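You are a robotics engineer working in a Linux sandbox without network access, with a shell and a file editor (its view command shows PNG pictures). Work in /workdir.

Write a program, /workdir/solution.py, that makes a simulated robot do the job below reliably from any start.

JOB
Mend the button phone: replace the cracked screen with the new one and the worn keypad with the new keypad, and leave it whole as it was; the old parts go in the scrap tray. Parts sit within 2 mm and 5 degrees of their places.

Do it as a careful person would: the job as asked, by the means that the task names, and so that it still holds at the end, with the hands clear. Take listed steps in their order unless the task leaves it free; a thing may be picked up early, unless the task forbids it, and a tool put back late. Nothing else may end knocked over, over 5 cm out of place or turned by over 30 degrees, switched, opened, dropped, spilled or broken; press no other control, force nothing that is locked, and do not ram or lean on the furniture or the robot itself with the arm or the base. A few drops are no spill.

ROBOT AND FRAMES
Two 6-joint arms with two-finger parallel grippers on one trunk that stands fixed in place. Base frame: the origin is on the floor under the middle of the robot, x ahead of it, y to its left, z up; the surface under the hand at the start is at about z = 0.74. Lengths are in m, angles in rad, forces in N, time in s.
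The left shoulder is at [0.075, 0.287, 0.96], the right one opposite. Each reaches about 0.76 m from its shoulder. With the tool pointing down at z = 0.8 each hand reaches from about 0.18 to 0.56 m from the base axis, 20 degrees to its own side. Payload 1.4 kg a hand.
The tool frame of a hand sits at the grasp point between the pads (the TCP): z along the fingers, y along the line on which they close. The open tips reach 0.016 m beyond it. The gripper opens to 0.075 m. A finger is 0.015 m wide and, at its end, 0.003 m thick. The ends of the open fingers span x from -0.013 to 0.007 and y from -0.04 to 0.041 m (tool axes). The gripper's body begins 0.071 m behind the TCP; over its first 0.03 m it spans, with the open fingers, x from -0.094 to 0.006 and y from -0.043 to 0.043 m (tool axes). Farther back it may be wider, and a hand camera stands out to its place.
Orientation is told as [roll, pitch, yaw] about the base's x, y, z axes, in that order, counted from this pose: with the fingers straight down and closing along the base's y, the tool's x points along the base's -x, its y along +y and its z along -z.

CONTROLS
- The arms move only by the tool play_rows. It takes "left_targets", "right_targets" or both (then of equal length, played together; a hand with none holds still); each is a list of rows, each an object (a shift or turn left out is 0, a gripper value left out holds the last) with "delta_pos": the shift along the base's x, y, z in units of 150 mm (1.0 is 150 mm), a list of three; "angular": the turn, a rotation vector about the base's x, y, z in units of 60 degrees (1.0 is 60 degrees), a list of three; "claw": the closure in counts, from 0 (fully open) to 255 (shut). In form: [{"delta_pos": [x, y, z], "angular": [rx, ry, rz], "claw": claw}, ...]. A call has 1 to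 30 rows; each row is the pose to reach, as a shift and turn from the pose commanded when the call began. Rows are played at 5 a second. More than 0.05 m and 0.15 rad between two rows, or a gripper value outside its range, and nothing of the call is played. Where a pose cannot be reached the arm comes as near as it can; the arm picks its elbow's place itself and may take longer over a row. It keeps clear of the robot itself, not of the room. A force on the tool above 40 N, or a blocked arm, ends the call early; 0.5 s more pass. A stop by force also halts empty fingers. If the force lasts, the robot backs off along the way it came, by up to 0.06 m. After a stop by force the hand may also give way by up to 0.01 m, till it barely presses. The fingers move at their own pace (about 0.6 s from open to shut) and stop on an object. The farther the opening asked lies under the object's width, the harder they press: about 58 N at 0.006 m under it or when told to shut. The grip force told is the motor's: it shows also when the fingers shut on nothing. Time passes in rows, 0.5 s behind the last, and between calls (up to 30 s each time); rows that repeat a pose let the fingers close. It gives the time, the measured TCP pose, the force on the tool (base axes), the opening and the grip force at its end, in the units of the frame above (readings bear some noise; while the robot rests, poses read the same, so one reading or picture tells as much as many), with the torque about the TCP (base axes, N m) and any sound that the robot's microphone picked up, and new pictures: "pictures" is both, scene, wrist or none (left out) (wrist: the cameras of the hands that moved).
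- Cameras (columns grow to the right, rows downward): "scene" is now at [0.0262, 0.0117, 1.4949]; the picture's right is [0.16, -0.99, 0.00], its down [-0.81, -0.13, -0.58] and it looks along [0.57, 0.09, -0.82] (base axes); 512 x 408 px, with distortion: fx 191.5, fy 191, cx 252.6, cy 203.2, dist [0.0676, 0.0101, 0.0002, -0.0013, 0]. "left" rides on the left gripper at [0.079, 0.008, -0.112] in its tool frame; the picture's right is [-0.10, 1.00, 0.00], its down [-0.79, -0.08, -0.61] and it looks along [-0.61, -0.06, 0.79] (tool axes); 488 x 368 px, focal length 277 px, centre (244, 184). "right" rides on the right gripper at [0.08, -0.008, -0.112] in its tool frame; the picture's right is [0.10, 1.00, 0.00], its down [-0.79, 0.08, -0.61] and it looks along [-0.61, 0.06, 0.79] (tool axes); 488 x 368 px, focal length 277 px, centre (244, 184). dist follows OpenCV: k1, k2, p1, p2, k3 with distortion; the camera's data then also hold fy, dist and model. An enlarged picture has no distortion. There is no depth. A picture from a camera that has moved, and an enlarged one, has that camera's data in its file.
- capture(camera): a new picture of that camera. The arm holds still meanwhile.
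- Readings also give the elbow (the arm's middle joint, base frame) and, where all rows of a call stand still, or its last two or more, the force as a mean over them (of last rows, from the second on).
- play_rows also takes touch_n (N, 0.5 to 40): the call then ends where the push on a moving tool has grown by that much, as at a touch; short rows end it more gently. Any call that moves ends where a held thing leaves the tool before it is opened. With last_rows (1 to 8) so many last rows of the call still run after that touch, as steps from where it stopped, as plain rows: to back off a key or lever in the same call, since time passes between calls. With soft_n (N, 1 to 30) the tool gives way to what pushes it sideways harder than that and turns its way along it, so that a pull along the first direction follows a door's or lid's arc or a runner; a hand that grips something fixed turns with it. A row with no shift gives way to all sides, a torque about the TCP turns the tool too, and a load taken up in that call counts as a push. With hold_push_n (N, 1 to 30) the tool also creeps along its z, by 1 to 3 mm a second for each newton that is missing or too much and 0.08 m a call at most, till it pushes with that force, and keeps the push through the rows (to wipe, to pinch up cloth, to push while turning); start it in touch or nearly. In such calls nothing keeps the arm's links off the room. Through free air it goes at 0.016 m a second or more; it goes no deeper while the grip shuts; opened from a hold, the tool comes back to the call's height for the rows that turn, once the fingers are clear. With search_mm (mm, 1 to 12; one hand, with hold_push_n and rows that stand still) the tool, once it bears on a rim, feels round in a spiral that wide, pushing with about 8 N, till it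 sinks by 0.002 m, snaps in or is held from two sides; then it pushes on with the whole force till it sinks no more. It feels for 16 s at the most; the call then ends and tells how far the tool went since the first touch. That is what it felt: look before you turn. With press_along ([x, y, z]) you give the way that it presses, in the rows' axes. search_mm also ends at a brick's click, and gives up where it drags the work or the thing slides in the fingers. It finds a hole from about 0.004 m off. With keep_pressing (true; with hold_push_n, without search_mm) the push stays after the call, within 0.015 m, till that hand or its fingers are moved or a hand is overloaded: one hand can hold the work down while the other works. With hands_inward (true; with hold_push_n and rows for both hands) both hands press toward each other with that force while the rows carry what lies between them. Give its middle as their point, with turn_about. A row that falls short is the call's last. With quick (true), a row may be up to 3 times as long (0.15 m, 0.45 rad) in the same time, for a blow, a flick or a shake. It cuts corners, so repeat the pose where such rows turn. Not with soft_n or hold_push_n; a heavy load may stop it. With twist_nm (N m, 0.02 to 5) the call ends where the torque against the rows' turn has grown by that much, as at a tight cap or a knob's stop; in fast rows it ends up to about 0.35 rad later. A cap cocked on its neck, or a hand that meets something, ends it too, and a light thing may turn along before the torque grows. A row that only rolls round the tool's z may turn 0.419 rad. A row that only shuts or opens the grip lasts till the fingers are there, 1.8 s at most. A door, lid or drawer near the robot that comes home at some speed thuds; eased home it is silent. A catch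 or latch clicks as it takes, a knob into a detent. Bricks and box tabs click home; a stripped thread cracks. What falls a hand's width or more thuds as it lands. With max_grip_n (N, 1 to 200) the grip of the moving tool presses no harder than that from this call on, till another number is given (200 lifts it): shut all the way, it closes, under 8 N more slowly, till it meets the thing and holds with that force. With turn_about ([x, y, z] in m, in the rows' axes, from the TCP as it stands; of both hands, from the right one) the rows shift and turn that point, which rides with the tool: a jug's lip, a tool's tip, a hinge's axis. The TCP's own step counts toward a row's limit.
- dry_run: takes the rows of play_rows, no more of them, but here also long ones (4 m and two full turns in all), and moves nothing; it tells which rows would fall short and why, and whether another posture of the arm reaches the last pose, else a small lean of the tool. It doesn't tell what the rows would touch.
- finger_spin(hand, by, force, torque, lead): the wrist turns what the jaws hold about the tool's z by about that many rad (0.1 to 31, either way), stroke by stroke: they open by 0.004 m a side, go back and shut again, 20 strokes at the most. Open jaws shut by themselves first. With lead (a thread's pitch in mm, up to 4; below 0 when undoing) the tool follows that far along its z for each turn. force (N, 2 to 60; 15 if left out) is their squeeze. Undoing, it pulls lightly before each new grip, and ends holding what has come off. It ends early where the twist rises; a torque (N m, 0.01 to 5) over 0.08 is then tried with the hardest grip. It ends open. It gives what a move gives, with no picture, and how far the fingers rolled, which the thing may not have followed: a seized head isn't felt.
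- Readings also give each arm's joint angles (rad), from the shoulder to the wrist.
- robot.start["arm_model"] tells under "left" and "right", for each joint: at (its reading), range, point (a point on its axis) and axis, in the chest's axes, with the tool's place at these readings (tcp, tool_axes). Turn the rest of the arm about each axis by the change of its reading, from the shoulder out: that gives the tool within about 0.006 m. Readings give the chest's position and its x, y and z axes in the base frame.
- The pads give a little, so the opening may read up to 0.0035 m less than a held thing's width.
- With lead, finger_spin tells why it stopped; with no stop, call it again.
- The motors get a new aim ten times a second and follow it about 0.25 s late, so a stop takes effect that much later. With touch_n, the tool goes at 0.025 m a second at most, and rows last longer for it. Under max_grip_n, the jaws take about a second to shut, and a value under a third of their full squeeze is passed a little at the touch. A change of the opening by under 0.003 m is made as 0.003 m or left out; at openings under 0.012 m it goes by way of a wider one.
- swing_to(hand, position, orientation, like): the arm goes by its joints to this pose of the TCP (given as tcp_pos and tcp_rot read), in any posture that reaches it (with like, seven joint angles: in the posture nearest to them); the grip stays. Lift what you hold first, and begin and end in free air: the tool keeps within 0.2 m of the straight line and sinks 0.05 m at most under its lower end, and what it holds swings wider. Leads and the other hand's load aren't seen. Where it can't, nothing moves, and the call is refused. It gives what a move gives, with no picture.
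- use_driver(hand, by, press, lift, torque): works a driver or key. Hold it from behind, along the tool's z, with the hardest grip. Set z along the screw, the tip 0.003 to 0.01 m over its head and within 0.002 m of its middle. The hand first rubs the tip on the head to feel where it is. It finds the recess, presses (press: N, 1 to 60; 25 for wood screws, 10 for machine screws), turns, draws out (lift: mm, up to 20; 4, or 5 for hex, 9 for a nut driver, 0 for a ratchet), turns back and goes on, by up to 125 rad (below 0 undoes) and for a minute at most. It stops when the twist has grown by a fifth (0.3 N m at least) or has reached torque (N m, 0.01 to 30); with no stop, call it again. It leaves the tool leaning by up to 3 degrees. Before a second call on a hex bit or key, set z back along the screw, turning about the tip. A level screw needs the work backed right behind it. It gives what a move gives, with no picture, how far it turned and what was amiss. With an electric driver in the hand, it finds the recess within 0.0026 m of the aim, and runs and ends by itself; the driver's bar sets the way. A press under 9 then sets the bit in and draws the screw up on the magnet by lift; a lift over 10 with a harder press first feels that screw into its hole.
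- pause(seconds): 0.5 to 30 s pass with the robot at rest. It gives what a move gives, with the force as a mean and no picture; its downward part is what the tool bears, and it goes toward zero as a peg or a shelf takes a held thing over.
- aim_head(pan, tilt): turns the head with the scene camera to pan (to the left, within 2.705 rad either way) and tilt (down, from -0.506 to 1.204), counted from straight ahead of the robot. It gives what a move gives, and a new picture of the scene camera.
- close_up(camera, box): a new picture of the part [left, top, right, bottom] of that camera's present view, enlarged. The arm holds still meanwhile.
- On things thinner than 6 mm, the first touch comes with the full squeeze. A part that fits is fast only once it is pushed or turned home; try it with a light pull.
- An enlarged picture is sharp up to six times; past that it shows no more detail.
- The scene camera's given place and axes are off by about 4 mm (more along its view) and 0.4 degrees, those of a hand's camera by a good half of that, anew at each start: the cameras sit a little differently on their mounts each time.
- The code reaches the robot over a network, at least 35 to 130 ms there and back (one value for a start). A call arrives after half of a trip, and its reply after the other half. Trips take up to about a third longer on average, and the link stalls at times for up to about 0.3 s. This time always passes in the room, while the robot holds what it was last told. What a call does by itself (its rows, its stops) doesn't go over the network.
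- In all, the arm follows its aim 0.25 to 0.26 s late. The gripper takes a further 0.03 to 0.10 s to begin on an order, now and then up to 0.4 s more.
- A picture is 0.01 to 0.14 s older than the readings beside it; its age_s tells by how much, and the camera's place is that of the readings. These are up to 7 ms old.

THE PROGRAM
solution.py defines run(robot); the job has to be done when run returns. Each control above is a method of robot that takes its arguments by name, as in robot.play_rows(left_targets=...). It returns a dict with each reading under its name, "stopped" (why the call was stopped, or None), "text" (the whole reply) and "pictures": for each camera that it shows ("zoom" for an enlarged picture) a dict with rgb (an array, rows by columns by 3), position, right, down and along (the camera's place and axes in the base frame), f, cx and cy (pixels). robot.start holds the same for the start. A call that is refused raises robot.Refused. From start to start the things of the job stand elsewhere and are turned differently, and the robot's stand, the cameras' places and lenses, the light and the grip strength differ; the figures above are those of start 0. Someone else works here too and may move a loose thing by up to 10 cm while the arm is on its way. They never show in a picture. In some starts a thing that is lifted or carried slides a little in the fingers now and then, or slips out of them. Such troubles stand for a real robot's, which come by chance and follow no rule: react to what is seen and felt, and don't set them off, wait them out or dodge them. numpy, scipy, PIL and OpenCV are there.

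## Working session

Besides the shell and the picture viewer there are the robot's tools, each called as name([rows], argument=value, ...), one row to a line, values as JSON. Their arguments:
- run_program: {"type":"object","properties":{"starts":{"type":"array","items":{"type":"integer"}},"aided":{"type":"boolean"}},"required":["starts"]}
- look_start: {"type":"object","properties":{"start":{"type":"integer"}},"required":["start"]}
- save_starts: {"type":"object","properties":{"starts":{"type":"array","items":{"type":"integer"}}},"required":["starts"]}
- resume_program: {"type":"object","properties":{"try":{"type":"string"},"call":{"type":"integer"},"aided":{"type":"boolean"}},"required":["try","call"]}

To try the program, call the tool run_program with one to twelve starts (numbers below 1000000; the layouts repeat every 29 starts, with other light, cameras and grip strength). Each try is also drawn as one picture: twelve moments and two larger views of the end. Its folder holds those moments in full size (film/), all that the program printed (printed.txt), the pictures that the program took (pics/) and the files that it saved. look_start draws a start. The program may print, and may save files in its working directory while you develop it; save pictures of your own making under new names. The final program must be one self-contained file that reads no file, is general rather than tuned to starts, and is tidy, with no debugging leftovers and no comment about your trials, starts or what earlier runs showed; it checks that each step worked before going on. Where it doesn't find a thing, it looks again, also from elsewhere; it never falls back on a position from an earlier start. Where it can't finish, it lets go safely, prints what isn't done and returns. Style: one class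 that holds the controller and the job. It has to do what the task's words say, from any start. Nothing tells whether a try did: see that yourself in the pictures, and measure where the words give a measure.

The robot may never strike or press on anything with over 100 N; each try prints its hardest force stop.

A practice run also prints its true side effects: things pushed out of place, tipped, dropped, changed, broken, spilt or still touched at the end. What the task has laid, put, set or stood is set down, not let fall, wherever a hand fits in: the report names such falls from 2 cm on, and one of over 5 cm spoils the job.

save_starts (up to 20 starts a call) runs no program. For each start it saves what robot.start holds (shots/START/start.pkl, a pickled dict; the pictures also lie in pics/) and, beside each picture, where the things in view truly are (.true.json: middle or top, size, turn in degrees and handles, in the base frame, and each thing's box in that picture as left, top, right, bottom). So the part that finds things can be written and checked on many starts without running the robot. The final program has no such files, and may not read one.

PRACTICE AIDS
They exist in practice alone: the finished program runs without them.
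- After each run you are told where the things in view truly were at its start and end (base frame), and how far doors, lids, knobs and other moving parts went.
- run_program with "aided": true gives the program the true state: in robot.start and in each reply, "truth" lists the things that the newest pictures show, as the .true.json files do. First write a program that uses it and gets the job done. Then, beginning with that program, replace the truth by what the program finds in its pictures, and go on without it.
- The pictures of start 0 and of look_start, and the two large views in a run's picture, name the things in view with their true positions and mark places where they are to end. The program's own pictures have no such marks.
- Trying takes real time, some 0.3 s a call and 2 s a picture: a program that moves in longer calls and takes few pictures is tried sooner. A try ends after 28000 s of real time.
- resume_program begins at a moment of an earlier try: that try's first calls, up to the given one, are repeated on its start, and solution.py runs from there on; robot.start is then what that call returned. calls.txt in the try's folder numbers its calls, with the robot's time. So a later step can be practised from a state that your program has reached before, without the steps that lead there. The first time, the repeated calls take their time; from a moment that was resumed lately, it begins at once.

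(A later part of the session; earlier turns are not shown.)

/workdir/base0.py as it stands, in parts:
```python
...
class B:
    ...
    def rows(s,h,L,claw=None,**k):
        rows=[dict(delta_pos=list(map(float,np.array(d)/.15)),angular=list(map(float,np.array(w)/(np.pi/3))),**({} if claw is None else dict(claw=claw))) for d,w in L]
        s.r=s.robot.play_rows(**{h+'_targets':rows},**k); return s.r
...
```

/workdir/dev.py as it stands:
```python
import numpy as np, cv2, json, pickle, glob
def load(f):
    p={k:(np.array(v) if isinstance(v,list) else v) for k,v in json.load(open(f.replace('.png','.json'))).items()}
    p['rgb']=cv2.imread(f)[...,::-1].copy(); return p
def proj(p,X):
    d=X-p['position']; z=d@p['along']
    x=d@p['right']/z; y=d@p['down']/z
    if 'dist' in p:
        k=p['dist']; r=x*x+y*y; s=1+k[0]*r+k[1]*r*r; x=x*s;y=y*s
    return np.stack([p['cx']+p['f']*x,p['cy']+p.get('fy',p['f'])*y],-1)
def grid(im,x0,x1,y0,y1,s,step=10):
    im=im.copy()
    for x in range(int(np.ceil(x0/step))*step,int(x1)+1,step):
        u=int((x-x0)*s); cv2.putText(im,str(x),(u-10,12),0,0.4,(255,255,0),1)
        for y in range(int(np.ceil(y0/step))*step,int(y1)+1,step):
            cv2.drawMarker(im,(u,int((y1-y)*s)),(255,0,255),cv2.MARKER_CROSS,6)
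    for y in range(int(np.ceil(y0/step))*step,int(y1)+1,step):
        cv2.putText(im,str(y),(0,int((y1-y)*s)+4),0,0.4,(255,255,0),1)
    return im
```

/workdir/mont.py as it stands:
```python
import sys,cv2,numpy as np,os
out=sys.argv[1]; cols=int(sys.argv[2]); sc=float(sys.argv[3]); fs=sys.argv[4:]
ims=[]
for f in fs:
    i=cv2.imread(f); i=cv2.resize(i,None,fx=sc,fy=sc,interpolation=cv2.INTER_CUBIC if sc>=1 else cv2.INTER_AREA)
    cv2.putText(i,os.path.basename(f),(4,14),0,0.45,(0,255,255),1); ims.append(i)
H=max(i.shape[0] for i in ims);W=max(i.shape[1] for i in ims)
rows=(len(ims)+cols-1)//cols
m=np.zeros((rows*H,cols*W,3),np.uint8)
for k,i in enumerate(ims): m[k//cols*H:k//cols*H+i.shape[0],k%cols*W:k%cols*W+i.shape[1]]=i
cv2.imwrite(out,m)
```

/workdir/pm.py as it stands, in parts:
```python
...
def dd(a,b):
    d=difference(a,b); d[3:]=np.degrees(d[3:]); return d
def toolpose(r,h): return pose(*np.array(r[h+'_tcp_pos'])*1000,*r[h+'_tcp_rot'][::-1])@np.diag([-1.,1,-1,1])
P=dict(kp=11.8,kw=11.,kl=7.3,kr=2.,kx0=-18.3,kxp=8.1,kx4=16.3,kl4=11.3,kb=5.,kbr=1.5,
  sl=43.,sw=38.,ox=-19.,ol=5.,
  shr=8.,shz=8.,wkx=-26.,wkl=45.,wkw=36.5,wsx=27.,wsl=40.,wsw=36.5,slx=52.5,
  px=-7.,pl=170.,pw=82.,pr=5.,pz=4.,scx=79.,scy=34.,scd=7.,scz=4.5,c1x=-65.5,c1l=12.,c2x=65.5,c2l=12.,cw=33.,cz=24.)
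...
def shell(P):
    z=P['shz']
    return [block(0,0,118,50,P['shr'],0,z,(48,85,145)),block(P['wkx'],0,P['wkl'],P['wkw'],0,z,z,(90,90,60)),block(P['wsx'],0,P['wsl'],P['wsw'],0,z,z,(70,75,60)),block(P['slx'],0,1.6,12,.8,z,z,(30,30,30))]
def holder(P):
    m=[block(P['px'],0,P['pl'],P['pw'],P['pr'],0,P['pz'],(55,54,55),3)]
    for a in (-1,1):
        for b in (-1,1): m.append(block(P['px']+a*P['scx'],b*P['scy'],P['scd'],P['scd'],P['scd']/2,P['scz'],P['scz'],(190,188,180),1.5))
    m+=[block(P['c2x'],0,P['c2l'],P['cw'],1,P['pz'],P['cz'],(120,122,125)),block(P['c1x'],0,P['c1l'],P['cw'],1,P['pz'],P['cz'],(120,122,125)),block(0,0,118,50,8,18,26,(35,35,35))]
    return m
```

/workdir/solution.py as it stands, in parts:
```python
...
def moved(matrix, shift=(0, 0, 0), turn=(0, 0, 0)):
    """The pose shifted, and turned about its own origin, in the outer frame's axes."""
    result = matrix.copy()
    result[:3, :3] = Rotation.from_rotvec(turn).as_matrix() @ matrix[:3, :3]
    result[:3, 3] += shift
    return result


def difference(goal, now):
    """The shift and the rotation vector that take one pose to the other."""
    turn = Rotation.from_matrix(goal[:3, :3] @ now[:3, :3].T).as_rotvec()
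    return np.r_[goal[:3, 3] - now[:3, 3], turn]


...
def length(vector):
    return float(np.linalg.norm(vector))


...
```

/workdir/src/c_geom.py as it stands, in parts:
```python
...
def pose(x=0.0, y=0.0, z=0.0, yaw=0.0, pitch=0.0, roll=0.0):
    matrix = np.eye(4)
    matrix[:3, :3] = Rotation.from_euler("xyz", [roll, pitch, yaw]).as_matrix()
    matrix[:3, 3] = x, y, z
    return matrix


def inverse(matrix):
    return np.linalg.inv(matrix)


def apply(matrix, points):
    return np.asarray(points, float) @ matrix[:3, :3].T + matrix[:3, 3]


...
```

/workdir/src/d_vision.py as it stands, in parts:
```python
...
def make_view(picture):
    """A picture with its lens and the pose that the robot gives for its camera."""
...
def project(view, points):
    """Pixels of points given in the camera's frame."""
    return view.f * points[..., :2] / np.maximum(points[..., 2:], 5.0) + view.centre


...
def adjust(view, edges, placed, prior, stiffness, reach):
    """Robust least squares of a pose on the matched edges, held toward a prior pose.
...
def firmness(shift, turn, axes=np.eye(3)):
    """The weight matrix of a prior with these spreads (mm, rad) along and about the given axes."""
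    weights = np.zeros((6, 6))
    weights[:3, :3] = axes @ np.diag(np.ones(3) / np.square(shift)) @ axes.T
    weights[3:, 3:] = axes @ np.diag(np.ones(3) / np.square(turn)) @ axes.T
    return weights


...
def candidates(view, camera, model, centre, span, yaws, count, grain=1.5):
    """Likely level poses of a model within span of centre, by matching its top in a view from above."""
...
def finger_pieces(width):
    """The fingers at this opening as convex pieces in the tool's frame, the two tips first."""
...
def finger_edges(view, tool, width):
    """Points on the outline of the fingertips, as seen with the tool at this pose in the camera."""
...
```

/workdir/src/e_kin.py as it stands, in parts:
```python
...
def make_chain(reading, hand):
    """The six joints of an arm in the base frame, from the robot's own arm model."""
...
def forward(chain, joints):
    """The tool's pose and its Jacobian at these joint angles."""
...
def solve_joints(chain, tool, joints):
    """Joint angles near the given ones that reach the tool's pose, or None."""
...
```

```bash
cd /workdir; python3 -c "import matplotlib; print('mpl')"; cat >> pm.py <<'EOF'
exec(open('src/e_kin.py').read())
P.update(json.load(open('P.json')))
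def whole(P):
    m=holder(P); m[-1].step=0
    for b in shell(P): b.foot+=26;b.top+=26;m.append(b)
    return m
EOF
cat > t3.py <<'EOF'
from pm import *
for s in (0,13,27):
    st,log=pickle.load(open(f'runs/006_start{s}/log.pkl','rb'))
    for h in ('right','left'):
        ch=make_chain(st,h); q=ch.at; rows=[]
        for e in log:
            if e['h']!=h: continue
            qc=solve_joints(ch,e['cmd'],q); q1=solve_joints(ch,toolpose(e['r'],h),qc); r=e['r']
            J=forward(ch,q1)[1]; tau=J.T@np.r_[np.array(r[h+'_wrist_force'])/1000,r[h+'_ft_torque']]
            if e['tag'] is not None: rows.append((qc-q1,q1-q,tau,q1-np.delete(r[h+'_joint angles'],2)))
            if 'after' in e and s==0: print('  creep',dd(toolpose(e['after'],h),toolpose(r,h)))
            q=q1
        lag,mv,tau,dq=np.array(rows).transpose(1,0,2)*1000
        print(s,h,'dq',dq.mean(0),dq.std(0))
        if s==0 and h=='right': print(np.c_[mv,lag].round(1))
        for j in range(6):
            p=mv[:,j]>3;n=mv[:,j]<-3; k=np.polyfit(lag[:,j],tau[:,j],1)
            print('  j',j,'+ %.1f (%.1f) - %.1f (%.1f)'%(lag[p,j].mean(),lag[p,j].std(),lag[n,j].mean(),lag[n,j].std()),'K',k,np.std(np.polyval(k,lag[:,j])-tau[:,j]).round())
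    M0=inverse(make_view(st['pictures']['right']).camera)@toolpose(st,'right'); M=M0
    for e in log:
        if 'pic' in e and e['h']=='right':
            v=make_view(e['pic'])
            if M is M0:
                for reach in (20,12,6,3,2): M,ok=adjust(v,finger_edges(v,M,74.9),M,M0,firmness(2.5,.005),reach)
                print('M',dd(M,M0),ok.mean())
            v.fingers=[apply(M,p) for p in finger_pieces(74.9)]; cam=toolpose(e['r'],'right')@inverse(M)
            (T,_),=candidates(v,cam,shell(P),np.array([470,-30,766]),(25,25),np.radians(np.arange(-6,7,2)),1,1)
            Tc,sc=fit(v,[(whole(P),inverse(cam)@T@pose(z=-26))],0,firmness(10,.1),(14,10,5,3,2))
            print(round(sc,2),dd(pose(470,-30,740)@inverse(Tc)@M,toolpose(e['r'],'right')))
EOF
python3 t3.py
```

```text
  creep [-0.7   0.8  -0.2  -0.    0.11  0.06]
  creep [ 0.  -0.1  0.   0.   0.   0. ]
  creep [ 0.1  -0.1   0.2  -0.11 -0.   -0.03]
  creep [-0.2  -0.1   0.3  -0.11  0.   -0.03]
  creep [-0.5   0.9   0.1   0.05  0.    0.19]
  creep [-0.4   0.4  -0.2  -0.11 -0.01  0.07]
0 right dq [ 0.4  -0.64  0.18  0.5   0.35  0.43] [0.78 0.68 1.31 1.31 0.85 1.07]
[[  7.1  22.1  38.7 -36.6 -19.  -20.6  10.4  12.7   2.2  -4.4   6.    0.9]
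 [ 20.7  -0.8 -40.5  38.2  57.1   0.5   7.3  -2.9  -9.9   3.2  17.5   0.5]
 [-30.1 -23.   35.1 -43.1 -44.3 -14.   -1.3 -12.6   2.    0.2   2.9   1.8]
 [ 26.8   9.4 -13.9  46.1  36.3  53.5   7.   18.2 -18.5  15.6  16.1   8.9]
 [-34.6  -3.3   8.1   4.9 -33.9   4.    1.7 -16.7   1.    7.1   1.8   7.2]
 [  3.7  17.6 -33.2 -36.9  41.7  -4.8   3.7  13.2  -7.2  -3.4  18.1   2.7]
 [ 33.4  -6.5  22.4  -9.4  -4.8 -24.2   6.8 -20.6   6.    1.4   3.8  -1.2]
 [ -5.6   4.2  -8.    6.3   1.5  41.   -0.2  17.8 -12.7   3.5  14.4  10.2]
 [-31.  -19.2  32.   52.1 -44.3 -61.2  -0.3 -13.8   1.9   4.9   4.2   0.2]
 [  1.   -4.4 -36.2  -0.9   3.3  57.2  -1.1 -11.8 -15.7   5.4  10.6   8.7]
 [ 38.6  29.8 -16.7 -14.3  48.5 -57.9   5.2  12.5  -4.3  -2.2  16.5  -2.7]
 [-47.8   2.4   6.5 -39.  -48.5  -5.2   0.    8.8   3.7  -6.4   1.3   1.3]
 [ 26.5 -20.4  23.9  49.2  -7.1  68.6   9.  -23.2   3.8   4.6   6.5   8.8]
 [-18.6  -1.9  14.6   1.9  35.6 -49.9   1.7 -15.3   9.1  -2.8  16.5   2. ]
 [ -0.2   7.3 -27.6 -63.7 -33.5  -1.7   3.1  16.7 -13.2  -1.5   3.1   2.4]
 [-12.6  -2.8  -3.5  59.3  48.1  28.3   1.6 -18.5  -9.7   2.5  18.5  10.2]
 [ 49.4 -13.7  41.9 -16.9  -0.6 -20.    7.6  -5.8  -4.6   3.    5.5  -0.1]
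 [-44.5   6.1 -39.1 -24.9  -1.4  30.9  -3.   17.4 -19.1   2.    7.4   7.2]
 [  4.3  -0.9  -7.8  46.8  -0.8   0.6   6.   -8.  -11.3   5.5  11.8   4.2]
 [ 44.9  20.9  -0.6 -68.4 -55.4 -43.6   4.1  11.8  -6.6  -1.6   3.   -6.8]
 [ -3.5   0.6   1.1   8.4  61.5  -5.5   3.2   9.1   2.8   5.7  16.9   3.9]
 [ -2.3  -2.4  41.7   3.5 -13.1  59.5   2.5  -1.6   3.1  -2.7   4.7   5.8]
 [ -2.3   1.  -26.8  49.    5.2 -65.5  -2.3   9.7 -12.7   4.5  16.1  -1.3]
 [-27.  -16.5   5.8 -55.2  -5.4  49.   -0.9 -14.1   4.9  -0.8   7.2  11.6]]
  j 0 + 6.7 (2.0) - 0.3 (1.7) K [ 1.04 81.5 ] 273.0
  j 1 + 15.1 (2.6) - -14.8 (5.1) K [ 1.27 14.05] 280.0
  j 2 + 3.0 (3.2) - -12.2 (4.3) K [ -43.66 -197.64] 339.0
  j 3 + 5.0 (4.1) - -1.3 (2.7) K [ 25.26 -55.54] 323.0
  j 4 + 16.3 (2.2) - 4.0 (1.8) K [-2.99 -2.  ] 101.0
  j 5 + 8.7 (1.7) - 0.1 (2.7) K [-2.4  20.35] 60.0
  creep [-0.1   0.1  -0.2   0.    0.11  0.  ]
  creep [ 0.    0.    0.3   0.   -0.11 -0.  ]
  creep [-0.3   0.4  -0.4   0.    0.11 -0.  ]
  creep [-1.6   0.6  -0.4   0.21  0.4   0.36]
  creep [-0.1   0.1  -0.3   0.11 -0.   -0.02]
  creep [ 0.1   0.7  -0.2   0.05 -0.    0.02]
0 left dq [ 0.16 -0.1   0.07  0.57 -0.01  0.23] [0.87 0.84 1.09 0.96 1.02 0.9 ]
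  j 0 + 6.6 (1.7) - -0.8 (1.9) K [-30.86  32.84] 240.0
  j 1 + 17.6 (2.7) - -11.6 (4.6) K [ 2.15 16.02] 343.0
  j 2 + -3.5 (6.6) - -16.7 (6.4) K [ -42.53 -450.46] 371.0
  j 3 + 11.4 (5.6) - 5.2 (6.5) K [  23.61 -244.33] 369.0
  j 4 + 14.3 (2.4) - 4.3 (2.2) K [-1.75 30.14] 91.0
  j 5 + 13.1 (2.5) - 3.0 (3.0) K [-3.36 28.51] 46.0
M [-0.84 -1.62  2.12 -0.07  0.   -0.16] 0.8333333333333334
0.93 [-3.52  4.85  4.43  2.23 -2.71 -2.26]
0.93 [-4.12  5.17  4.09  2.1  -2.65 -2.27]
0.94 [-3.63  4.68  4.16  2.18 -2.65 -2.26]
0.96 [-3.93  4.78  3.78  2.12 -2.51 -2.22]
0.92 [-4.51  6.19  3.94  2.06 -2.63 -1.92]
0.94 [-3.61  4.39  3.95  1.9  -2.76 -2.28]
0.93 [-4.83  6.28  3.51  2.11 -2.75 -1.9 ]
0.97 [-3.38  4.58  3.65  2.16 -2.8  -2.27]
0.95 [-4.96  6.35  3.93  2.05 -2.66 -1.91]
13 right dq [ 0.46  0.    0.36  0.18 -0.22  0.01] [0.79 0.9  1.23 1.46 0.99 0.85]
  j 0 + 5.1 (2.0) - -1.3 (1.4) K [-28.38  57.41] 192.0
  j 1 + 12.5 (3.6) - -12.7 (3.1) K [ 6.75 40.72] 295.0
  j 2 + 0.3 (3.2) - -10.5 (3.9) K [-40.24 -99.06] 505.0
  j 3 + 8.5 (3.9) - 1.4 (3.5) K [-32.55 205.8 ] 367.0
  j 4 + 11.8 (2.4) - 2.1 (2.6) K [-0.2  -8.44] 83.0
  j 5 + 11.7 (1.4) - 1.7 (3.2) K [0.19 3.14] 53.0
13 left dq [-0.13 -0.57  0.85 -0.46  0.23  0.23] [0.64 1.12 1.57 1.33 0.86 0.92]
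  j 0 + 1.2 (0.9) - -6.4 (1.4) K [-14.28 -60.97] 250.0
  j 1 + -0.1 (4.6) - -26.8 (4.6) K [  4.04 104.07] 307.0
  j 2 + 25.7 (5.1) - 18.0 (4.9) K [ -51.62 1174.81] 473.0
  j 3 + -21.5 (4.1) - -24.4 (3.0) K [  -52.38 -1171.53] 387.0
  j 4 + -3.8 (2.1) - -12.3 (2.0) K [ 1.1  13.11] 84.0
  j 5 + 10.5 (2.4) - 1.7 (2.8) K [-0.36  4.11] 56.0
M [-0.61 -1.58  3.73 -0.07 -0.04 -0.03] 0.8229166666666666
0.94 [-1.13 -2.64  1.1  -0.61 -0.62  0.01]
0.94 [-0.95 -3.01  1.35 -0.64 -0.72 -0.12]
0.95 [-1.4  -2.44  0.99 -0.61 -0.66  0.12]
0.94 [-1.3  -2.92  0.15 -0.74 -0.61 -0.01]
0.94 [-2.7  -0.79  0.56 -0.62 -0.61  0.4 ]
0.95 [-1.2  -2.97  0.05 -0.81 -0.55  0.03]
0.92 [-2.71 -0.44  0.4  -0.66 -0.56  0.34]
0.93 [-1.4  -2.54  0.22 -0.71 -0.54  0.02]
0.95 [-2.47 -1.36  0.76 -0.79 -0.57  0.32]
27 right dq [-0.01 -0.7   2.09 -0.84 -0.21 -0.06] [0.7  0.81 1.53 1.36 0.79 0.9 ]
  j 0 + 7.3 (2.2) - -0.9 (1.5) K [  2.51 -79.39] 155.0
  j 1 + 18.0 (3.6) - -10.1 (3.2) K [ 7.17 61.03] 256.0
  j 2 + -6.6 (3.3) - -19.4 (4.3) K [ -54.51 -573.27] 391.0
  j 3 + 14.3 (3.4) - 10.0 (2.3) K [  16.43 -119.68] 402.0
  j 4 + 15.3 (1.8) - 4.4 (2.9) K [2.28 5.04] 57.0
  j 5 + 9.1 (3.0) - 1.6 (4.4) K [-2.11 -4.09] 40.0
27 left dq [ 0.57 -0.53  0.34 -0.2   0.09  0.25] [0.62 0.95 1.55 1.62 1.03 0.7 ]
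  j 0 + 2.4 (0.9) - -5.2 (2.3) K [ -25.24 -121.65] 293.0
  j 1 + 8.3 (2.9) - -19.1 (5.2) K [ 2.36 73.15] 348.0
  j 2 + 9.2 (5.4) - 4.1 (6.8) K [-26.72 177.88] 604.0
  j 3 + -6.6 (6.0) - -13.1 (5.5) K [ -5.53 -87.53] 492.0
  j 4 + -1.1 (2.6) - -10.9 (3.1) K [ 1.14 26.27] 109.0
  j 5 + 5.6 (2.5) - -3.7 (2.9) K [-1.14  8.88] 81.0
M [-2.91  0.78 -3.82 -0.07 -0.02 -0.04] 0.78125
0.92 [ 0.35 -7.96 -2.07 -0.09  1.63 -2.57]
0.94 [ 0.73 -8.58 -1.71 -0.22  1.59 -2.76]
0.94 [ 0.51 -8.24 -1.52 -0.15  1.45 -2.7 ]
0.93 [ 0.24 -8.58 -3.08 -0.27  1.59 -2.63]
0.94 [-1.4  -6.04 -2.51 -0.2   1.57 -2.25]
0.93 [ 0.18 -8.28 -2.19 -0.31  1.58 -2.66]
0.95 [-1.15 -6.22 -2.37 -0.12  1.48 -2.34]
0.94 [-0.08 -7.99 -2.99 -0.12  1.5  -2.62]
0.94 [-0.04 -7.83 -2.41 -0.17  1.61 -2.45]Traceback (most recent call last):
  File "<string>", line 1, in <module>
    import matplotlib; print('mpl')
    ^^^^^^^^^^^^^^^^^
ModuleNotFoundError: No module named 'matplotlib'
```

```bash
cd /workdir; cat > t4.py <<'EOF'
from pm import *
D=np.diag([-1.,1,-1,1])
for s in (0,13,27):
    st=pickle.load(open(f'shots/{s}/start.pkl','rb'))
    for h in ('right','left'):
        ch=make_chain(st,h); T=toolpose(st,h); print(s,h,1000*(solve_joints(ch,pose(*T[:3,3])@D,ch.at)-solve_joints(ch,T,ch.at)))
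def minp(ch,x,y,yaw=0):
    for p in range(0,70,3):
        q=solve_joints(ch,pose(x,y,800,yaw,-np.radians(p))@D@pose(z=-16),np.array([.5,.8,1.2,.8,1.6,.5]))
        if q is not None and q[2]>.6: return p
    return '--'
for s in range(29):
    T={}
    for f in glob.glob(f'shots/{s}/pics/*.true.json'):
        for t in json.load(open(f))['things']: T[t['name']]=t
    st=pickle.load(open(f'shots/{s}/start.pkl','rb')); out=[]
    for h in ('right','left'):
        ch=make_chain(st,h); out.append(h[0].upper())
        for n in ('cracked screen','front shell','worn keypad','scrap tray','new screen','new keypad'):
            c=np.array(T[n]['centre'])*1000; out.append(minp(ch,c[0],c[1],np.radians(T[n]['yaw']+90)))
    print(s,T['front shell']['centre'][:2],*['%3s'%o for o in out])
EOF
python3 t4.py
```

```text
0 right [ 4.14 -2.84  2.52 -2.74  8.04  4.14]
0 left [ 3.93  3.64 -4.64  5.25  8.18  7.9 ]
13 right [ 3.3   1.23 -1.85  2.19  7.11  6.29]
13 left [-5.77 -8.02  9.73 -9.41 -9.42  4.21]
27 right [ 4.75  4.22 -4.92  5.24  8.91  4.73]
27 left [-4.42 -4.53  5.56 -5.44 -7.85 -0.44]
0 [0.47, -0.03]   R   9   3   0  48   0   0   L  18  15   9   0  48  27
1 [0.47, -0.03]   R   9   3   0  48   0   0   L  18  15   9   0  48  30
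2 [0.47, -0.03]   R   9   3   0  48   0   0   L  18  15   9   0  --  60
3 [0.47, -0.13]   R   0   0   0  21   6   0   L  42  36  30   0  --  --
4 [0.47, -0.13]   R   0   0   0  21   3   0   L  42  36  30   0  --  --
5 [0.47, -0.13]   R   0   0   0  21   0   0   L  42  36  30   0  --  48
6 [0.47, -0.03]   R   9   3   0  48   0   0   L  18  15   9   0  --  --
7 [0.47, -0.08]   R   3   0   0  33   3   0   L  30  24  18   0  --  63
8 [0.47, -0.13]   R   0   0   0  21   3   0   L  42  36  30   0  --  --
9 [0.47, -0.08]   R   3   0   0  33   0   0   L  30  24  18   0  51  36
10 [0.52, 0.02]   R  27  24  18  --   0   0   L  21  15  12   0  45  27
11 [0.52, 0.02]   R  27  24  18  --   0   0   L  21  15  12   0  63  57
12 [0.52, 0.07]   R  36  33  27  --   9   0   L  15   9   3   0  --  --
13 [0.47, -0.03]   R   9   3   0  48   0   0   L  18  15   9   0  48  30
14 [0.52, 0.02]   R  27  24  18  --   0   0   L  21  18  12   0  36  24
15 [0.47, -0.13]   R   0   0   0  21   9   0   L  42  36  30   0  --  --
16 [0.47, -0.13]   R   0   0   0  21   0   0   L  42  36  30   0  63  48
17 [0.47, -0.03]   R   9   3   0  48   0   0   L  18  15   9   0  --  --
18 [0.52, -0.13]   R   9   6   0  33  21   3   L  51  45  42  12  --  --
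19 [0.47, -0.03]   R   9   3   0  48   0   0   L  18  15   9   0  27   9
20 [0.52, -0.13]   R  12   6   0  33  18   0   L  51  45  42  12  --  --
21 [0.47, 0.02]   R  18  12   6  69   0   0   L  12   6   0   0  36  18
22 [0.47, -0.08]   R   3   0   0  33  12   0   L  30  24  18   0  --  57
23 [0.52, 0.02]   R  27  21  18  --   3   0   L  21  15  12   0  39  21
24 [0.47, 0.02]   R  18  12   6  69  12   0   L  12   6   0   0  63  51
25 [0.47, -0.03]   R   9   3   0  48   3   0   L  18  15   9   0  --  --
26 [0.47, 0.07]   R  27  21  15  --   0   0   L   6   0   0   0  18   0
27 [0.47, -0.03]   R   9   3   0  48   6   0   L  18  15   9   0  --  --
28 [0.47, 0.07]   R  27  21  15  --   0   0   L   6   0   0   0   6   0
```

```bash
cd /workdir; cat > core1.py <<'EOF'
import pickle
np.set_printoptions(precision=2,suppress=True,linewidth=200)
DOWN=np.diag([-1.,1,-1,1])
DEAD=np.array([3.,12.,6.,2.5,4.5,4.])/1000
def dd(a,b):
    d=difference(a,b); d[3:]=np.degrees(d[3:]); return d
def grip(frame,lean): return frame@pose(pitch=-lean)@DOWN@pose(-5,0,-16)
class C:
    def __init__(s,robot):
        s.robot=robot; s.r=robot.start; s.log=[]; s.H={}
        for n in ('left','right'):
            h=SimpleNamespace(name=n,chain=make_chain(s.r,n),fix=np.zeros(6))
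            h.cmd=s.read(h); h.lens=make_view(s.r['pictures'][n]); h.mount=inverse(h.lens.camera)@h.cmd; s.H[n]=h
        s.T={}; s.truth(s.r)
    def truth(s,r):
        for t in r.get('truth') or []: s.T[t['name']]=t
    def read(s,h): return pose(*np.array(s.r[h.name+'_tcp_pos'])*1000,*s.r[h.name+'_tcp_rot'][::-1])@DOWN
    def q(s,h): return solve_joints(h.chain,s.read(h),np.delete(s.r[h.name+'_joint angles'],2))
    def tool(s,h): return moved(s.read(h),h.fix[:3],h.fix[3:])
    def width(s,h): return 1000*s.r[h.name+'_width']
    def state(s,h,tag=''):
        extra=[l for l in s.r['text'].split('\n') if not l.startswith(('left','right','chest','head','t:'))]
        print(tag,'t',s.r['t'],'tip',apply(s.tool(h),[5,0,16]),'lag',(h.cmd-s.read(h))[:3,3],'F',s.r[h.name+'_wrist_force'],'w',round(s.width(h),1),s.r[h.name+'_finger_force'],s.r['stopped'],extra)
    def play(s,h,poses,width=None,step=25,**k):
        path=[];a=h.cmd
        for g in poses:
            d=difference(g,a); n=int(max(length(d[:3])/step,length(d[3:])/.12))+1
            path+=[moved(a,d[:3]*(i+1)/n,d[3:]*(i+1)/n) for i in range(n)]; a=g
        for i in range(0,len(path),30):
            rows=[]
            for g in path[i:i+30]:
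                d=difference(g,h.cmd); rows.append(dict(delta_pos=list(d[:3]/150),angular=list(d[3:]/(np.pi/3))))
                if width is not None: rows[-1]['claw']=int(round(255*(1-width/75)))
            s.r=s.robot.play_rows(**{h.name+'_targets':rows},**k); h.cmd=g
            if s.r['stopped']: s.state(h,'STOP'); h.cmd=s.read(h); return
    def go(s,h,*goals,**k): s.play(h,[moved(g,-h.fix[:3],-h.fix[3:]) for g in goals],**k)
    def settle(s,h,goal,tol=.4,n=8):
        g=moved(goal,-h.fix[:3],-h.fix[3:]); W=np.array([1,1,1,30,30,30])
        for i in range(n):
            e=difference(g,s.read(h)); q=s.q(h); qc=solve_joints(h.chain,h.cmd,q); J=forward(h.chain,q)[1]
            print('    settle',e[:3],np.degrees(e[3:]),1000*(qc-q))
            if length(e[:3])<tol and length(e[3:])<.015: return
            dq=np.zeros(6); dq[2:]=np.linalg.lstsq(W[:,None]*J[:,2:],W*e,rcond=None)[0]
            if length((e-J@dq)[3:])>.012: dq=solve_joints(h.chain,g,q)-q
            want=np.sign(dq)*np.maximum(np.sign(dq)*(qc-q),.7*DEAD)
            qc=np.where(abs(dq)>.001,q+dq+want,qc)
            s.play(h,[forward(h.chain,qc)[0]]*2,step=8)
    def look(s,h,X=None,w=244):
        cam=s.tool(h)@inverse(h.mount); u,v=project(h.lens,apply(inverse(cam),X) if X is not None else apply(h.mount,[0,0,10])); hh=w*368//488
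        l=int(np.clip(u-w/2,0,488-w)); t=int(np.clip(v-hh/2,0,368-hh))
        r=s.robot.close_up(camera=h.name,box=[l,t,l+w,t+hh]); s.truth(r); v=make_view(r['pictures']['zoom'])
        v.fingers=[apply(h.mount,p) for p in finger_pieces(s.width(h))]; v.camera=cam; v.read=s.read(h); v.mount=h.mount; v.truth=r.get('truth'); v.width=s.width(h)
        s.log.append(v); return v
    def calib(s,h):
        v=s.look(h); M=h.mount
        for reach in (20,12,6,3,2): M,ok=adjust(v,finger_edges(v,M,s.width(h)),M,h.mount,firmness(2.5,.005),reach)
        print('mount',dd(M,h.mount),ok.mean()); h.mount=M
    def fixon(s,h,model,T,X,reaches=(6,4,3,2),w=305):
        v=s.look(h,X,w); Tc,sc=fit(v,[(model,inverse(v.camera)@T)],0,firmness(3,.03),reaches)
        tool=T@inverse(Tc)@h.mount; print('  fix',round(sc,2),dd(tool,s.tool(h))); h.fix=difference(tool,s.read(h)); v.camera=T@inverse(Tc)
    def save(s):
        for v in s.log: v.rgb=v.rgb.astype('u1')
        pickle.dump(s.log,open('log.pkl','wb'))
EOF
cat > exp.py <<'EOF'
def run(robot):
    s=C(robot)
    try: job(s)
    finally: s.save()
def job(s):
    h=s.H['right']; l=s.H['left']; c=np.array(s.T['front shell']['centre'])*1000; Ph=pose(c[0],c[1],740); lean=.1
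    s.go(l,pose(280,300,950)@DOWN)
    s.go(h,grip(pose(300,-130,850),0)); s.calib(h)
    s.go(h,grip(Ph@pose(-35,0,80),lean))
    v=s.look(h,c,305); (T,_),=candidates(v,v.camera,shell(P),c-[0,0,4],(25,25),np.radians(np.arange(-6,7,2)),1,1)
    h.fix=difference(Ph@pose(z=26)@inverse(T)@s.tool(h),s.read(h)); s.fixon(h,whole(P),Ph,c,(14,10,5,3,2))
    def servo(g,model,X,n=2):
        for i in range(n): s.settle(h,g); s.fixon(h,model,Ph,X)
        print('  err',dd(s.tool(h),g))
    s.go(h,grip(Ph@pose(-5,0,42),lean),width=60)
    servo(grip(Ph@pose(-5,0,38),lean),whole(P),c,1)
    servo(grip(Ph@pose(-5,0,27.5),lean),whole(P),c)
    s.play(h,[h.cmd]*3,width=0,max_grip_n=40); s.state(h,'closed'); s.fixon(h,whole(P),Ph,c)
    z0=s.read(h)[2,3]
    for i in range(16):
        s.play(h,[moved(h.cmd,(0,0,5))]*2); s.state(h,'pull')
        if s.read(h)[2,3]>z0+12: break
    s.look(h,c,305); print(s.T['front shell'])
    park=pose(310,-80,740)
    s.go(h,grip(Ph@pose(-5,0,50),lean),grip(park@pose(-5,0,50),lean),grip(park@pose(-5,0,12),lean)); s.look(h,None,305)
    for i in range(5): s.play(h,[moved(h.cmd,(0,0,-5))]*2); s.state(h,'down')
    s.play(h,[h.cmd]*3,width=70); s.go(h,grip(park@pose(-25,0,60),lean)); s.look(h,park[:3,3],305); print(s.T['front shell'])
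    def views():
        for x,y,z,yaw,le in ((-45,0,70,0,0),(-10,0,50,0,-.3),(-25,0,48,0,.5),(0,-5,55,1.57,-.1),(0,-30,48,1.57,.6)):
            s.go(h,grip(Ph@pose(x,y,z,yaw),le),width=75); s.look(h,c-[0,0,10],305)
        s.look(h,c+[30,-10,-4],122); s.look(h,c+[-30,-10,-4],122)
    views()
    hold=holder(P); hold[-1].step=0
    for name,x,dx in (('worn keypad',-26,-30),('cracked screen',26,30)):
        s.go(h,grip(Ph@pose(x-25,0,60),lean),width=52); s.fixon(h,hold,Ph,c,(12,8,5,3,2))
        servo(grip(Ph@pose(x-5,0,38),lean),hold,c,1)
        servo(grip(Ph@pose(x-5,0,27.2),lean),hold,c)
        s.play(h,[h.cmd]*3,width=0,max_grip_n=20); s.state(h,'closed'); s.fixon(h,hold,Ph,c)
        z0=s.read(h)[2,3]
        for i in range(12):
            s.play(h,[moved(h.cmd,(0,0,5))]*2); s.state(h,'pull')
            if s.read(h)[2,3]>z0+8: break
        s.look(h,None,183); print(s.T[name])
        park=pose(310+dx,-170,740)
        s.go(h,grip(Ph@pose(x-5,0,50),lean),grip(park@pose(-5,0,50),lean),grip(park@pose(-5,0,12),lean))
        for i in range(4): s.play(h,[moved(h.cmd,(0,0,-6))]*2); s.state(h,'down')
        s.play(h,[h.cmd]*3,width=60); s.go(h,grip(park@pose(-15,0,30),lean)); s.look(h,park[:3,3],183); print(s.T[name])
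        s.go(h,grip(park@pose(-15,0,60),lean))
    views()
EOF
cat > mk.sh <<'EOF'
(cat src/{a_head,b_model,c_geom,d_vision,e_kin}.py; echo "P=$(cat P.json)"; sed -n '/^def keypad/,/^exec/p' pm.py | grep -v '^exec'; sed -n '/^def whole/,$p' pm.py; cat core1.py exp.py) > solution.py
EOF
bash mk.sh; python3 -c "import solution"
```

```text
(no output)
```

run_program(starts=[4], aided=true)

```text
start 4: the program ran to its end; ended at 199 s after 178 calls; force stops 0; side effects: none; picture: runs/007_start4/film.png
truly, at the start (base frame, m): new screen middle [0.539, -0.315, 0.756], turned -80.0 degrees; new keypad middle [0.456, -0.329, 0.757], turned -80.0 degrees; front shell middle [0.47, -0.13, 0.77], turned -90.0 degrees; cracked screen middle [0.496, -0.13, 0.769], turned -90.0 degrees; worn keypad middle [0.444, -0.13, 0.77], turned -90.0 degrees; mend scrap top [0.475, 0.07, 0.744], turned -90.0 degrees; scrap tray middle [0.475, 0.07, 0.752], turned -90.0 degrees; small parts mat middle [0.498, -0.322, 0.746], turned -80.0 degrees; press plate middle [0.445, -0.542, 0.756], turned -90.0 degrees; thumb nut middle [0.547, -0.47, 0.747], turned 0.0 degrees; thumb nut middle [0.547, -0.525, 0.747], turned 0.0 degrees
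truly, at the end (base frame, m): new screen middle [0.539, -0.315, 0.756], turned -80.0 degrees; new keypad middle [0.456, -0.329, 0.757], turned -80.0 degrees; front shell middle [0.314, -0.078, 0.744], turned -90.0 degrees; cracked screen middle [0.338, -0.173, 0.748], turned -91.0 degrees; worn keypad middle [0.303, -0.172, 0.744], turned -91.0 degrees; mend scrap top [0.475, 0.07, 0.744], turned -90.0 degrees; small parts mat middle [0.498, -0.322, 0.746], turned -80.0 degrees; scrap tray middle [0.475, 0.07, 0.752], turned -90.0 degrees; leaflet middle [0.722, -0.122, 0.873], turned -92.0 degrees
42  -32.69]
    settle [8.05 0.46 0.58] [-0.54  2.79 -0.2 ] [ -30.37  291.02 -141.21  102.98    8.11  -34.4 ]
    settle [ 5.15 -0.14 -0.32] [-0.31  0.08 -0.26] [ -32.71  317.01 -190.15  129.05    1.74  -32.57]
  fix 0.98 [ 1.07  1.83  0.84  0.28 -0.32  0.1 ]
  err [-3.47  2.06  0.46  0.05  0.57 -0.8 ]
closed t 166.6 tip [ 487.6  -130.84  767.9 ] lag [-29.03 -24.07 -93.83] F [-0.7, 2.1, 24.4] w 42.5 17.0 None []
  fix 1.0 [-0.05 -0.63 -0.4   0.32  0.06 -0.1 ]
pull t 167.6 tip [ 487.53 -131.38  767.71] lag [-29.03 -24.07 -89.03] F [0.6, 2.7, 23.3] w 42.5 17.3 None []
pull t 168.5 tip [ 487.23 -131.58  767.91] lag [-28.73 -23.87 -84.23] F [2.8, 3.5, 21.0] w 42.5 17.4 None []
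pull t 169.5 tip [ 487.36 -131.48  768.2 ] lag [-28.83 -23.97 -79.53] F [2.3, 3.2, 20.3] w 42.5 17.0 None []
pull t 170.9 tip [ 487.31 -130.56  768.79] lag [-28.73 -24.77 -75.13] F [2.7, 3.3, 18.1] w 40.3 16.3 None []
pull t 171.8 tip [ 486.91 -130.66  769.19] lag [-28.33 -24.67 -70.53] F [3.6, 3.2, 16.2] w 40.3 16.4 None []
pull t 172.8 tip [ 486.38 -130.76  769.5 ] lag [-27.83 -24.57 -65.83] F [2.9, 3.4, 13.5] w 40.3 15.9 None []
pull t 173.7 tip [ 486.18 -130.86  769.8 ] lag [-27.63 -24.47 -61.13] F [3.8, 4.2, 13.0] w 40.3 15.6 None []
pull t 174.7 tip [ 486.33 -130.84  770.09] lag [-27.73 -24.47 -56.43] F [3.5, 4.1, 10.0] w 40.3 16.8 None []
pull t 175.6 tip [ 486.33 -130.84  770.39] lag [-27.73 -24.47 -51.73] F [5.0, 4.2, 9.5] w 40.3 16.2 None []
pull t 176.6 tip [ 486.25 -130.84  770.58] lag [-27.63 -24.47 -46.93] F [4.4, 5.1, 8.2] w 40.3 15.9 None []
pull t 178.0 tip [ 486.15 -130.74  770.78] lag [-27.53 -24.57 -42.13] F [4.9, 4.5, 6.2] w 40.3 20.1 None []
pull t 178.9 tip [ 486.15 -130.74  771.08] lag [-27.53 -24.57 -37.43] F [2.9, 3.8, 4.0] w 40.3 19.6 None []
{'name': 'cracked screen', 'centre': [0.496, -0.13, 0.769], 'size': [0.041, 0.046, 0.005], 'yaw': -90.0, 'tilt': 1, 'foot_top_z': [0.766, 0.772]}
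down t 183.0 tip [ 329.16 -169.41  771.74] lag [  7.13  -0.43 -25.96] F [-0.2, 0.3, 1.2] w 40.3 20.1 None []
down t 183.9 tip [ 328.56 -169.51  765.94] lag [  7.73  -0.33 -26.16] F [-0.3, 0.2, -0.1] w 40.3 19.5 None []
down t 184.9 tip [ 328.62 -169.42  759.45] lag [  7.63  -0.43 -25.66] F [-0.6, -0.1, 0.4] w 40.3 19.2 None []
down t 185.8 tip [ 328.64 -169.32  755.25] lag [  7.63  -0.53 -27.46] F [-1.7, -0.3, 2.9] w 40.3 19.6 None []
{'name': 'cracked screen', 'centre': [0.338, -0.173, 0.748], 'size': [0.041, 0.046, 0.005], 'yaw': -91.0, 'tilt': 14, 'foot_top_z': [0.74, 0.756]}
```

```bash
cd /workdir; d=$(ls -d runs/* | tail -1); echo $d; head -50 $d/printed.txt | cut -c1-170;  python3 mont.py v/a.png 7 0.5 $(ls $d/pics/*zoom.png)
```

```text
runs/007_start4
mount [-1.15  1.12  2.31 -0.07 -0.03  0.11] 0.75
  fix 0.94 [-3.64  1.75  1.69 -1.64 -1.08 -0.59]
    settle [ 2.88  0.11 -7.27] [ 0.33 -0.09 -0.43] [-4.13 12.23 -8.94 -6.77 -4.57  3.84]
    settle [-0.12  0.41  0.63] [0.34 0.02 0.08] [ -5.19   9.86  -6.93  -8.13 -10.44   1.83]
    settle [-0.22 -0.49  0.33] [-0.07 -0.07 -0.06] [-4.47  9.35 -7.53  4.46 -6.06 -1.88]
    settle [ 0.38  0.81 -0.27] [ 0.14 -0.37 -0.05] [-2.88  8.13 -4.51 -1.45  4.06 -0.48]
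    settle [-0.12  0.31  0.03] [ 0.03 -0.3   0.12] [-2.84  6.95  6.32 -4.01 -5.3   1.24]
  fix 0.97 [ 0.22  0.29 -0.3   0.05 -0.13  0.07]
  err [ 0.34 -0.02 -0.34  0.01  0.17 -0.06]
    settle [ -0.34   0.02 -10.16] [-0.01 -0.17  0.05] [-2.84  6.95  6.32 -4.01 -5.3   1.24]
    settle [0.86 0.22 0.14] [-0.38  0.43  0.19] [-2.37  7.44  4.05 -3.98 -3.19 -0.91]
    settle [ 0.36 -0.18 -0.26] [-0.    0.06 -0.  ] [ 1.35 10.89 -7.68  3.66  2.76 -3.46]
    settle [-1.84 -1.08 -0.46] [-0.15  0.41 -0.02] [ 1.27  8.37 -1.53 -1.    5.11 -3.31]
    settle [0.16 1.02 0.94] [ 0.28 -0.02  0.02] [ 2.42  6.97  2.8   2.62  2.84 -2.44]
    settle [ 1.36 -0.28  0.54] [ 0.21 -0.24 -0.16] [-0.34  6.78 -6.27  0.99 -5.94 -2.32]
    settle [-0.74 -0.18 -1.36] [0.28 0.04 0.02] [ 0.55  6.58 -0.14 -3.74  4.59  2.12]
    settle [1.26 0.82 1.24] [ 0.5  -0.26 -0.19] [ 0.26  4.81  1.94 -5.14  3.26 -0.29]
  fix 0.96 [ 0.71 -1.65  0.    0.06  0.13 -0.25]
    settle [0.55 1.67 0.64] [ 0.43 -0.39  0.06] [-1.35  4.66 -6.86  0.82 -4.78  3.69]
    settle [0.55 0.67 0.44] [ 0.09 -0.37  0.09] [ -1.34   5.94 -11.08  -0.09  -7.52   2.73]
    settle [0.15 0.67 0.14] [-0.03 -0.36  0.08] [ -0.39   5.69 -11.25  -0.73  -8.35  -2.9 ]
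    settle [-0.75 -0.43  0.14] [-0.53 -0.22  0.1 ] [  0.76   6.09 -12.09   3.11  -4.28  -2.67]
    settle [-0.45 -1.13 -0.26] [-0.48 -0.22 -0.01] [ -1.29   6.37 -10.87   5.08  -5.2   -2.73]
    settle [-1.45  0.07 -1.16] [-0.25 -0.24  0.12] [ 0.66  4.36 -3.08 -0.33  5.04 -2.77]
    settle [ 1.05 -0.13  1.24] [-0.38 -0.57  0.11] [-0.08  4.7  -1.95  2.56 -2.31 -3.71]
    settle [ 1.15  0.37 -0.56] [-0.11 -0.76  0.02] [-0.45  3.88 -0.8  -6.58  2.75 -3.63]
  fix 0.96 [-0.13  0.61 -0.06 -0.06  0.07  0.17]
  err [-1.08  0.04  0.4   0.    0.71  0.02]
closed t 28.7 tip [ 464.53 -130.07  767.94] lag [-0.1  -0.22 -3.18] F [-0.4, 0.0, 0.7] w 48.8 39.7 None []
  fix 0.96 [-0.08  0.05 -0.1  -0.04 -0.13 -0.11]
pull t 29.7 tip [ 464.58 -130.22  768.14] lag [-0.2  -0.02  1.52] F [0.3, 0.4, -0.5] w 48.8 39.3 None []
pull t 30.6 tip [ 464.28 -130.32  768.34] lag [0.1  0.08 6.32] F [1.4, 0.3, -2.6] w 48.8 39.9 None []
pull t 31.6 tip [ 463.87 -130.52  768.54] lag [ 0.5   0.28 11.12] F [0.9, -0.6, -5.3] w 48.8 39.3 None []
pull t 32.5 tip [ 460.91 -131.43  773.2 ] lag [ 3.2   1.08 11.52] F [0.9, 0.2, -1.6] w 48.8 39.6 None ['heard: pop']
pull t 33.5 tip [ 460.74 -131.63  781.89] lag [3.4  1.28 7.82] F [-0.2, -0.4, -0.6] w 48.8 39.7 None []
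{'name': 'front shell', 'centre': [0.466, -0.132, 0.783], 'size': [0.05, 0.118, 0.008], 'yaw': -90.0, 'tilt': 1, 'foot_top_z': [0.778, 0.788]}
down t 37.1 tip [306.4  -77.27 750.51] lag [-1.44 -2.49 -3.5 ] F [-0.4, 0.3, 0.6] w 48.8 39.2 None []
down t 38.0 tip [306.65 -77.36 746.2 ] lag [-1.64 -2.39 -4.2 ] F [0.1, 0.3, -0.1] w 48.8 39.9 None []
down t 38.9 tip [306.55 -77.06 743.8 ] lag [-1.54 -2.69 -6.8 ] F [0.0, -0.3, 3.4] w 48.8 39.6 None []
down t 39.9 tip [306.53 -76.99 742.81] lag [ -1.54  -2.79 -10.8 ] F [-0.1, -0.3, 5.9] w 48.8 39.4 None []
down t 40.8 tip [306.73 -77.27 742.61] lag [ -1.74  -2.49 -15.6 ] F [0.0, -0.4, 8.7] w 48.8 40.0 None []
{'name': 'front shell', 'centre': [0.314, -0.078, 0.744], 'size': [0.05, 0.118, 0.008], 'yaw': -90.0, 'tilt': 0, 'foot_top_z': [0.74, 0.748]}
  fix 0.94 [-0.74 -0.67  0.03 -0.02 -0.26 -0.08]
    settle [ 30.91   2.19 -29.23] [-0.23  4.68  0.1 ] [ -17.07  110.3  -150.2   112.35  -28.1   -13.91]
    settle [3.41 0.39 2.37] [0.18 0.06 0.29] [ -20.11  118.54 -175.46  129.17  -32.12  -21.64]
    settle [0.01 5.19 1.57] [1.88 0.77 0.02] [ -19.74  115.87 -176.59  124.8   -24.63  -20.04]
    settle [0.01 1.39 0.97] [0.61 0.44 1.12] [ -17.88  114.94 -179.28  125.07  -32.12  -15.16]
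    settle [0.01 0.19 0.57] [0.38 0.45 0.59] [ -19.55  114.99 -181.4   127.04  -40.09  -26.47]
    settle [0.21 0.09 0.57] [ 0.21  0.47 -0.11] [ -19.59  115.95 -185.56  131.63  -40.09  -25.13]
    settle [-0.09 -0.51  0.47] [0.09 0.36 0.74] [ -18.74  114.21 -184.72  131.81  -38.65   -9.93]
```

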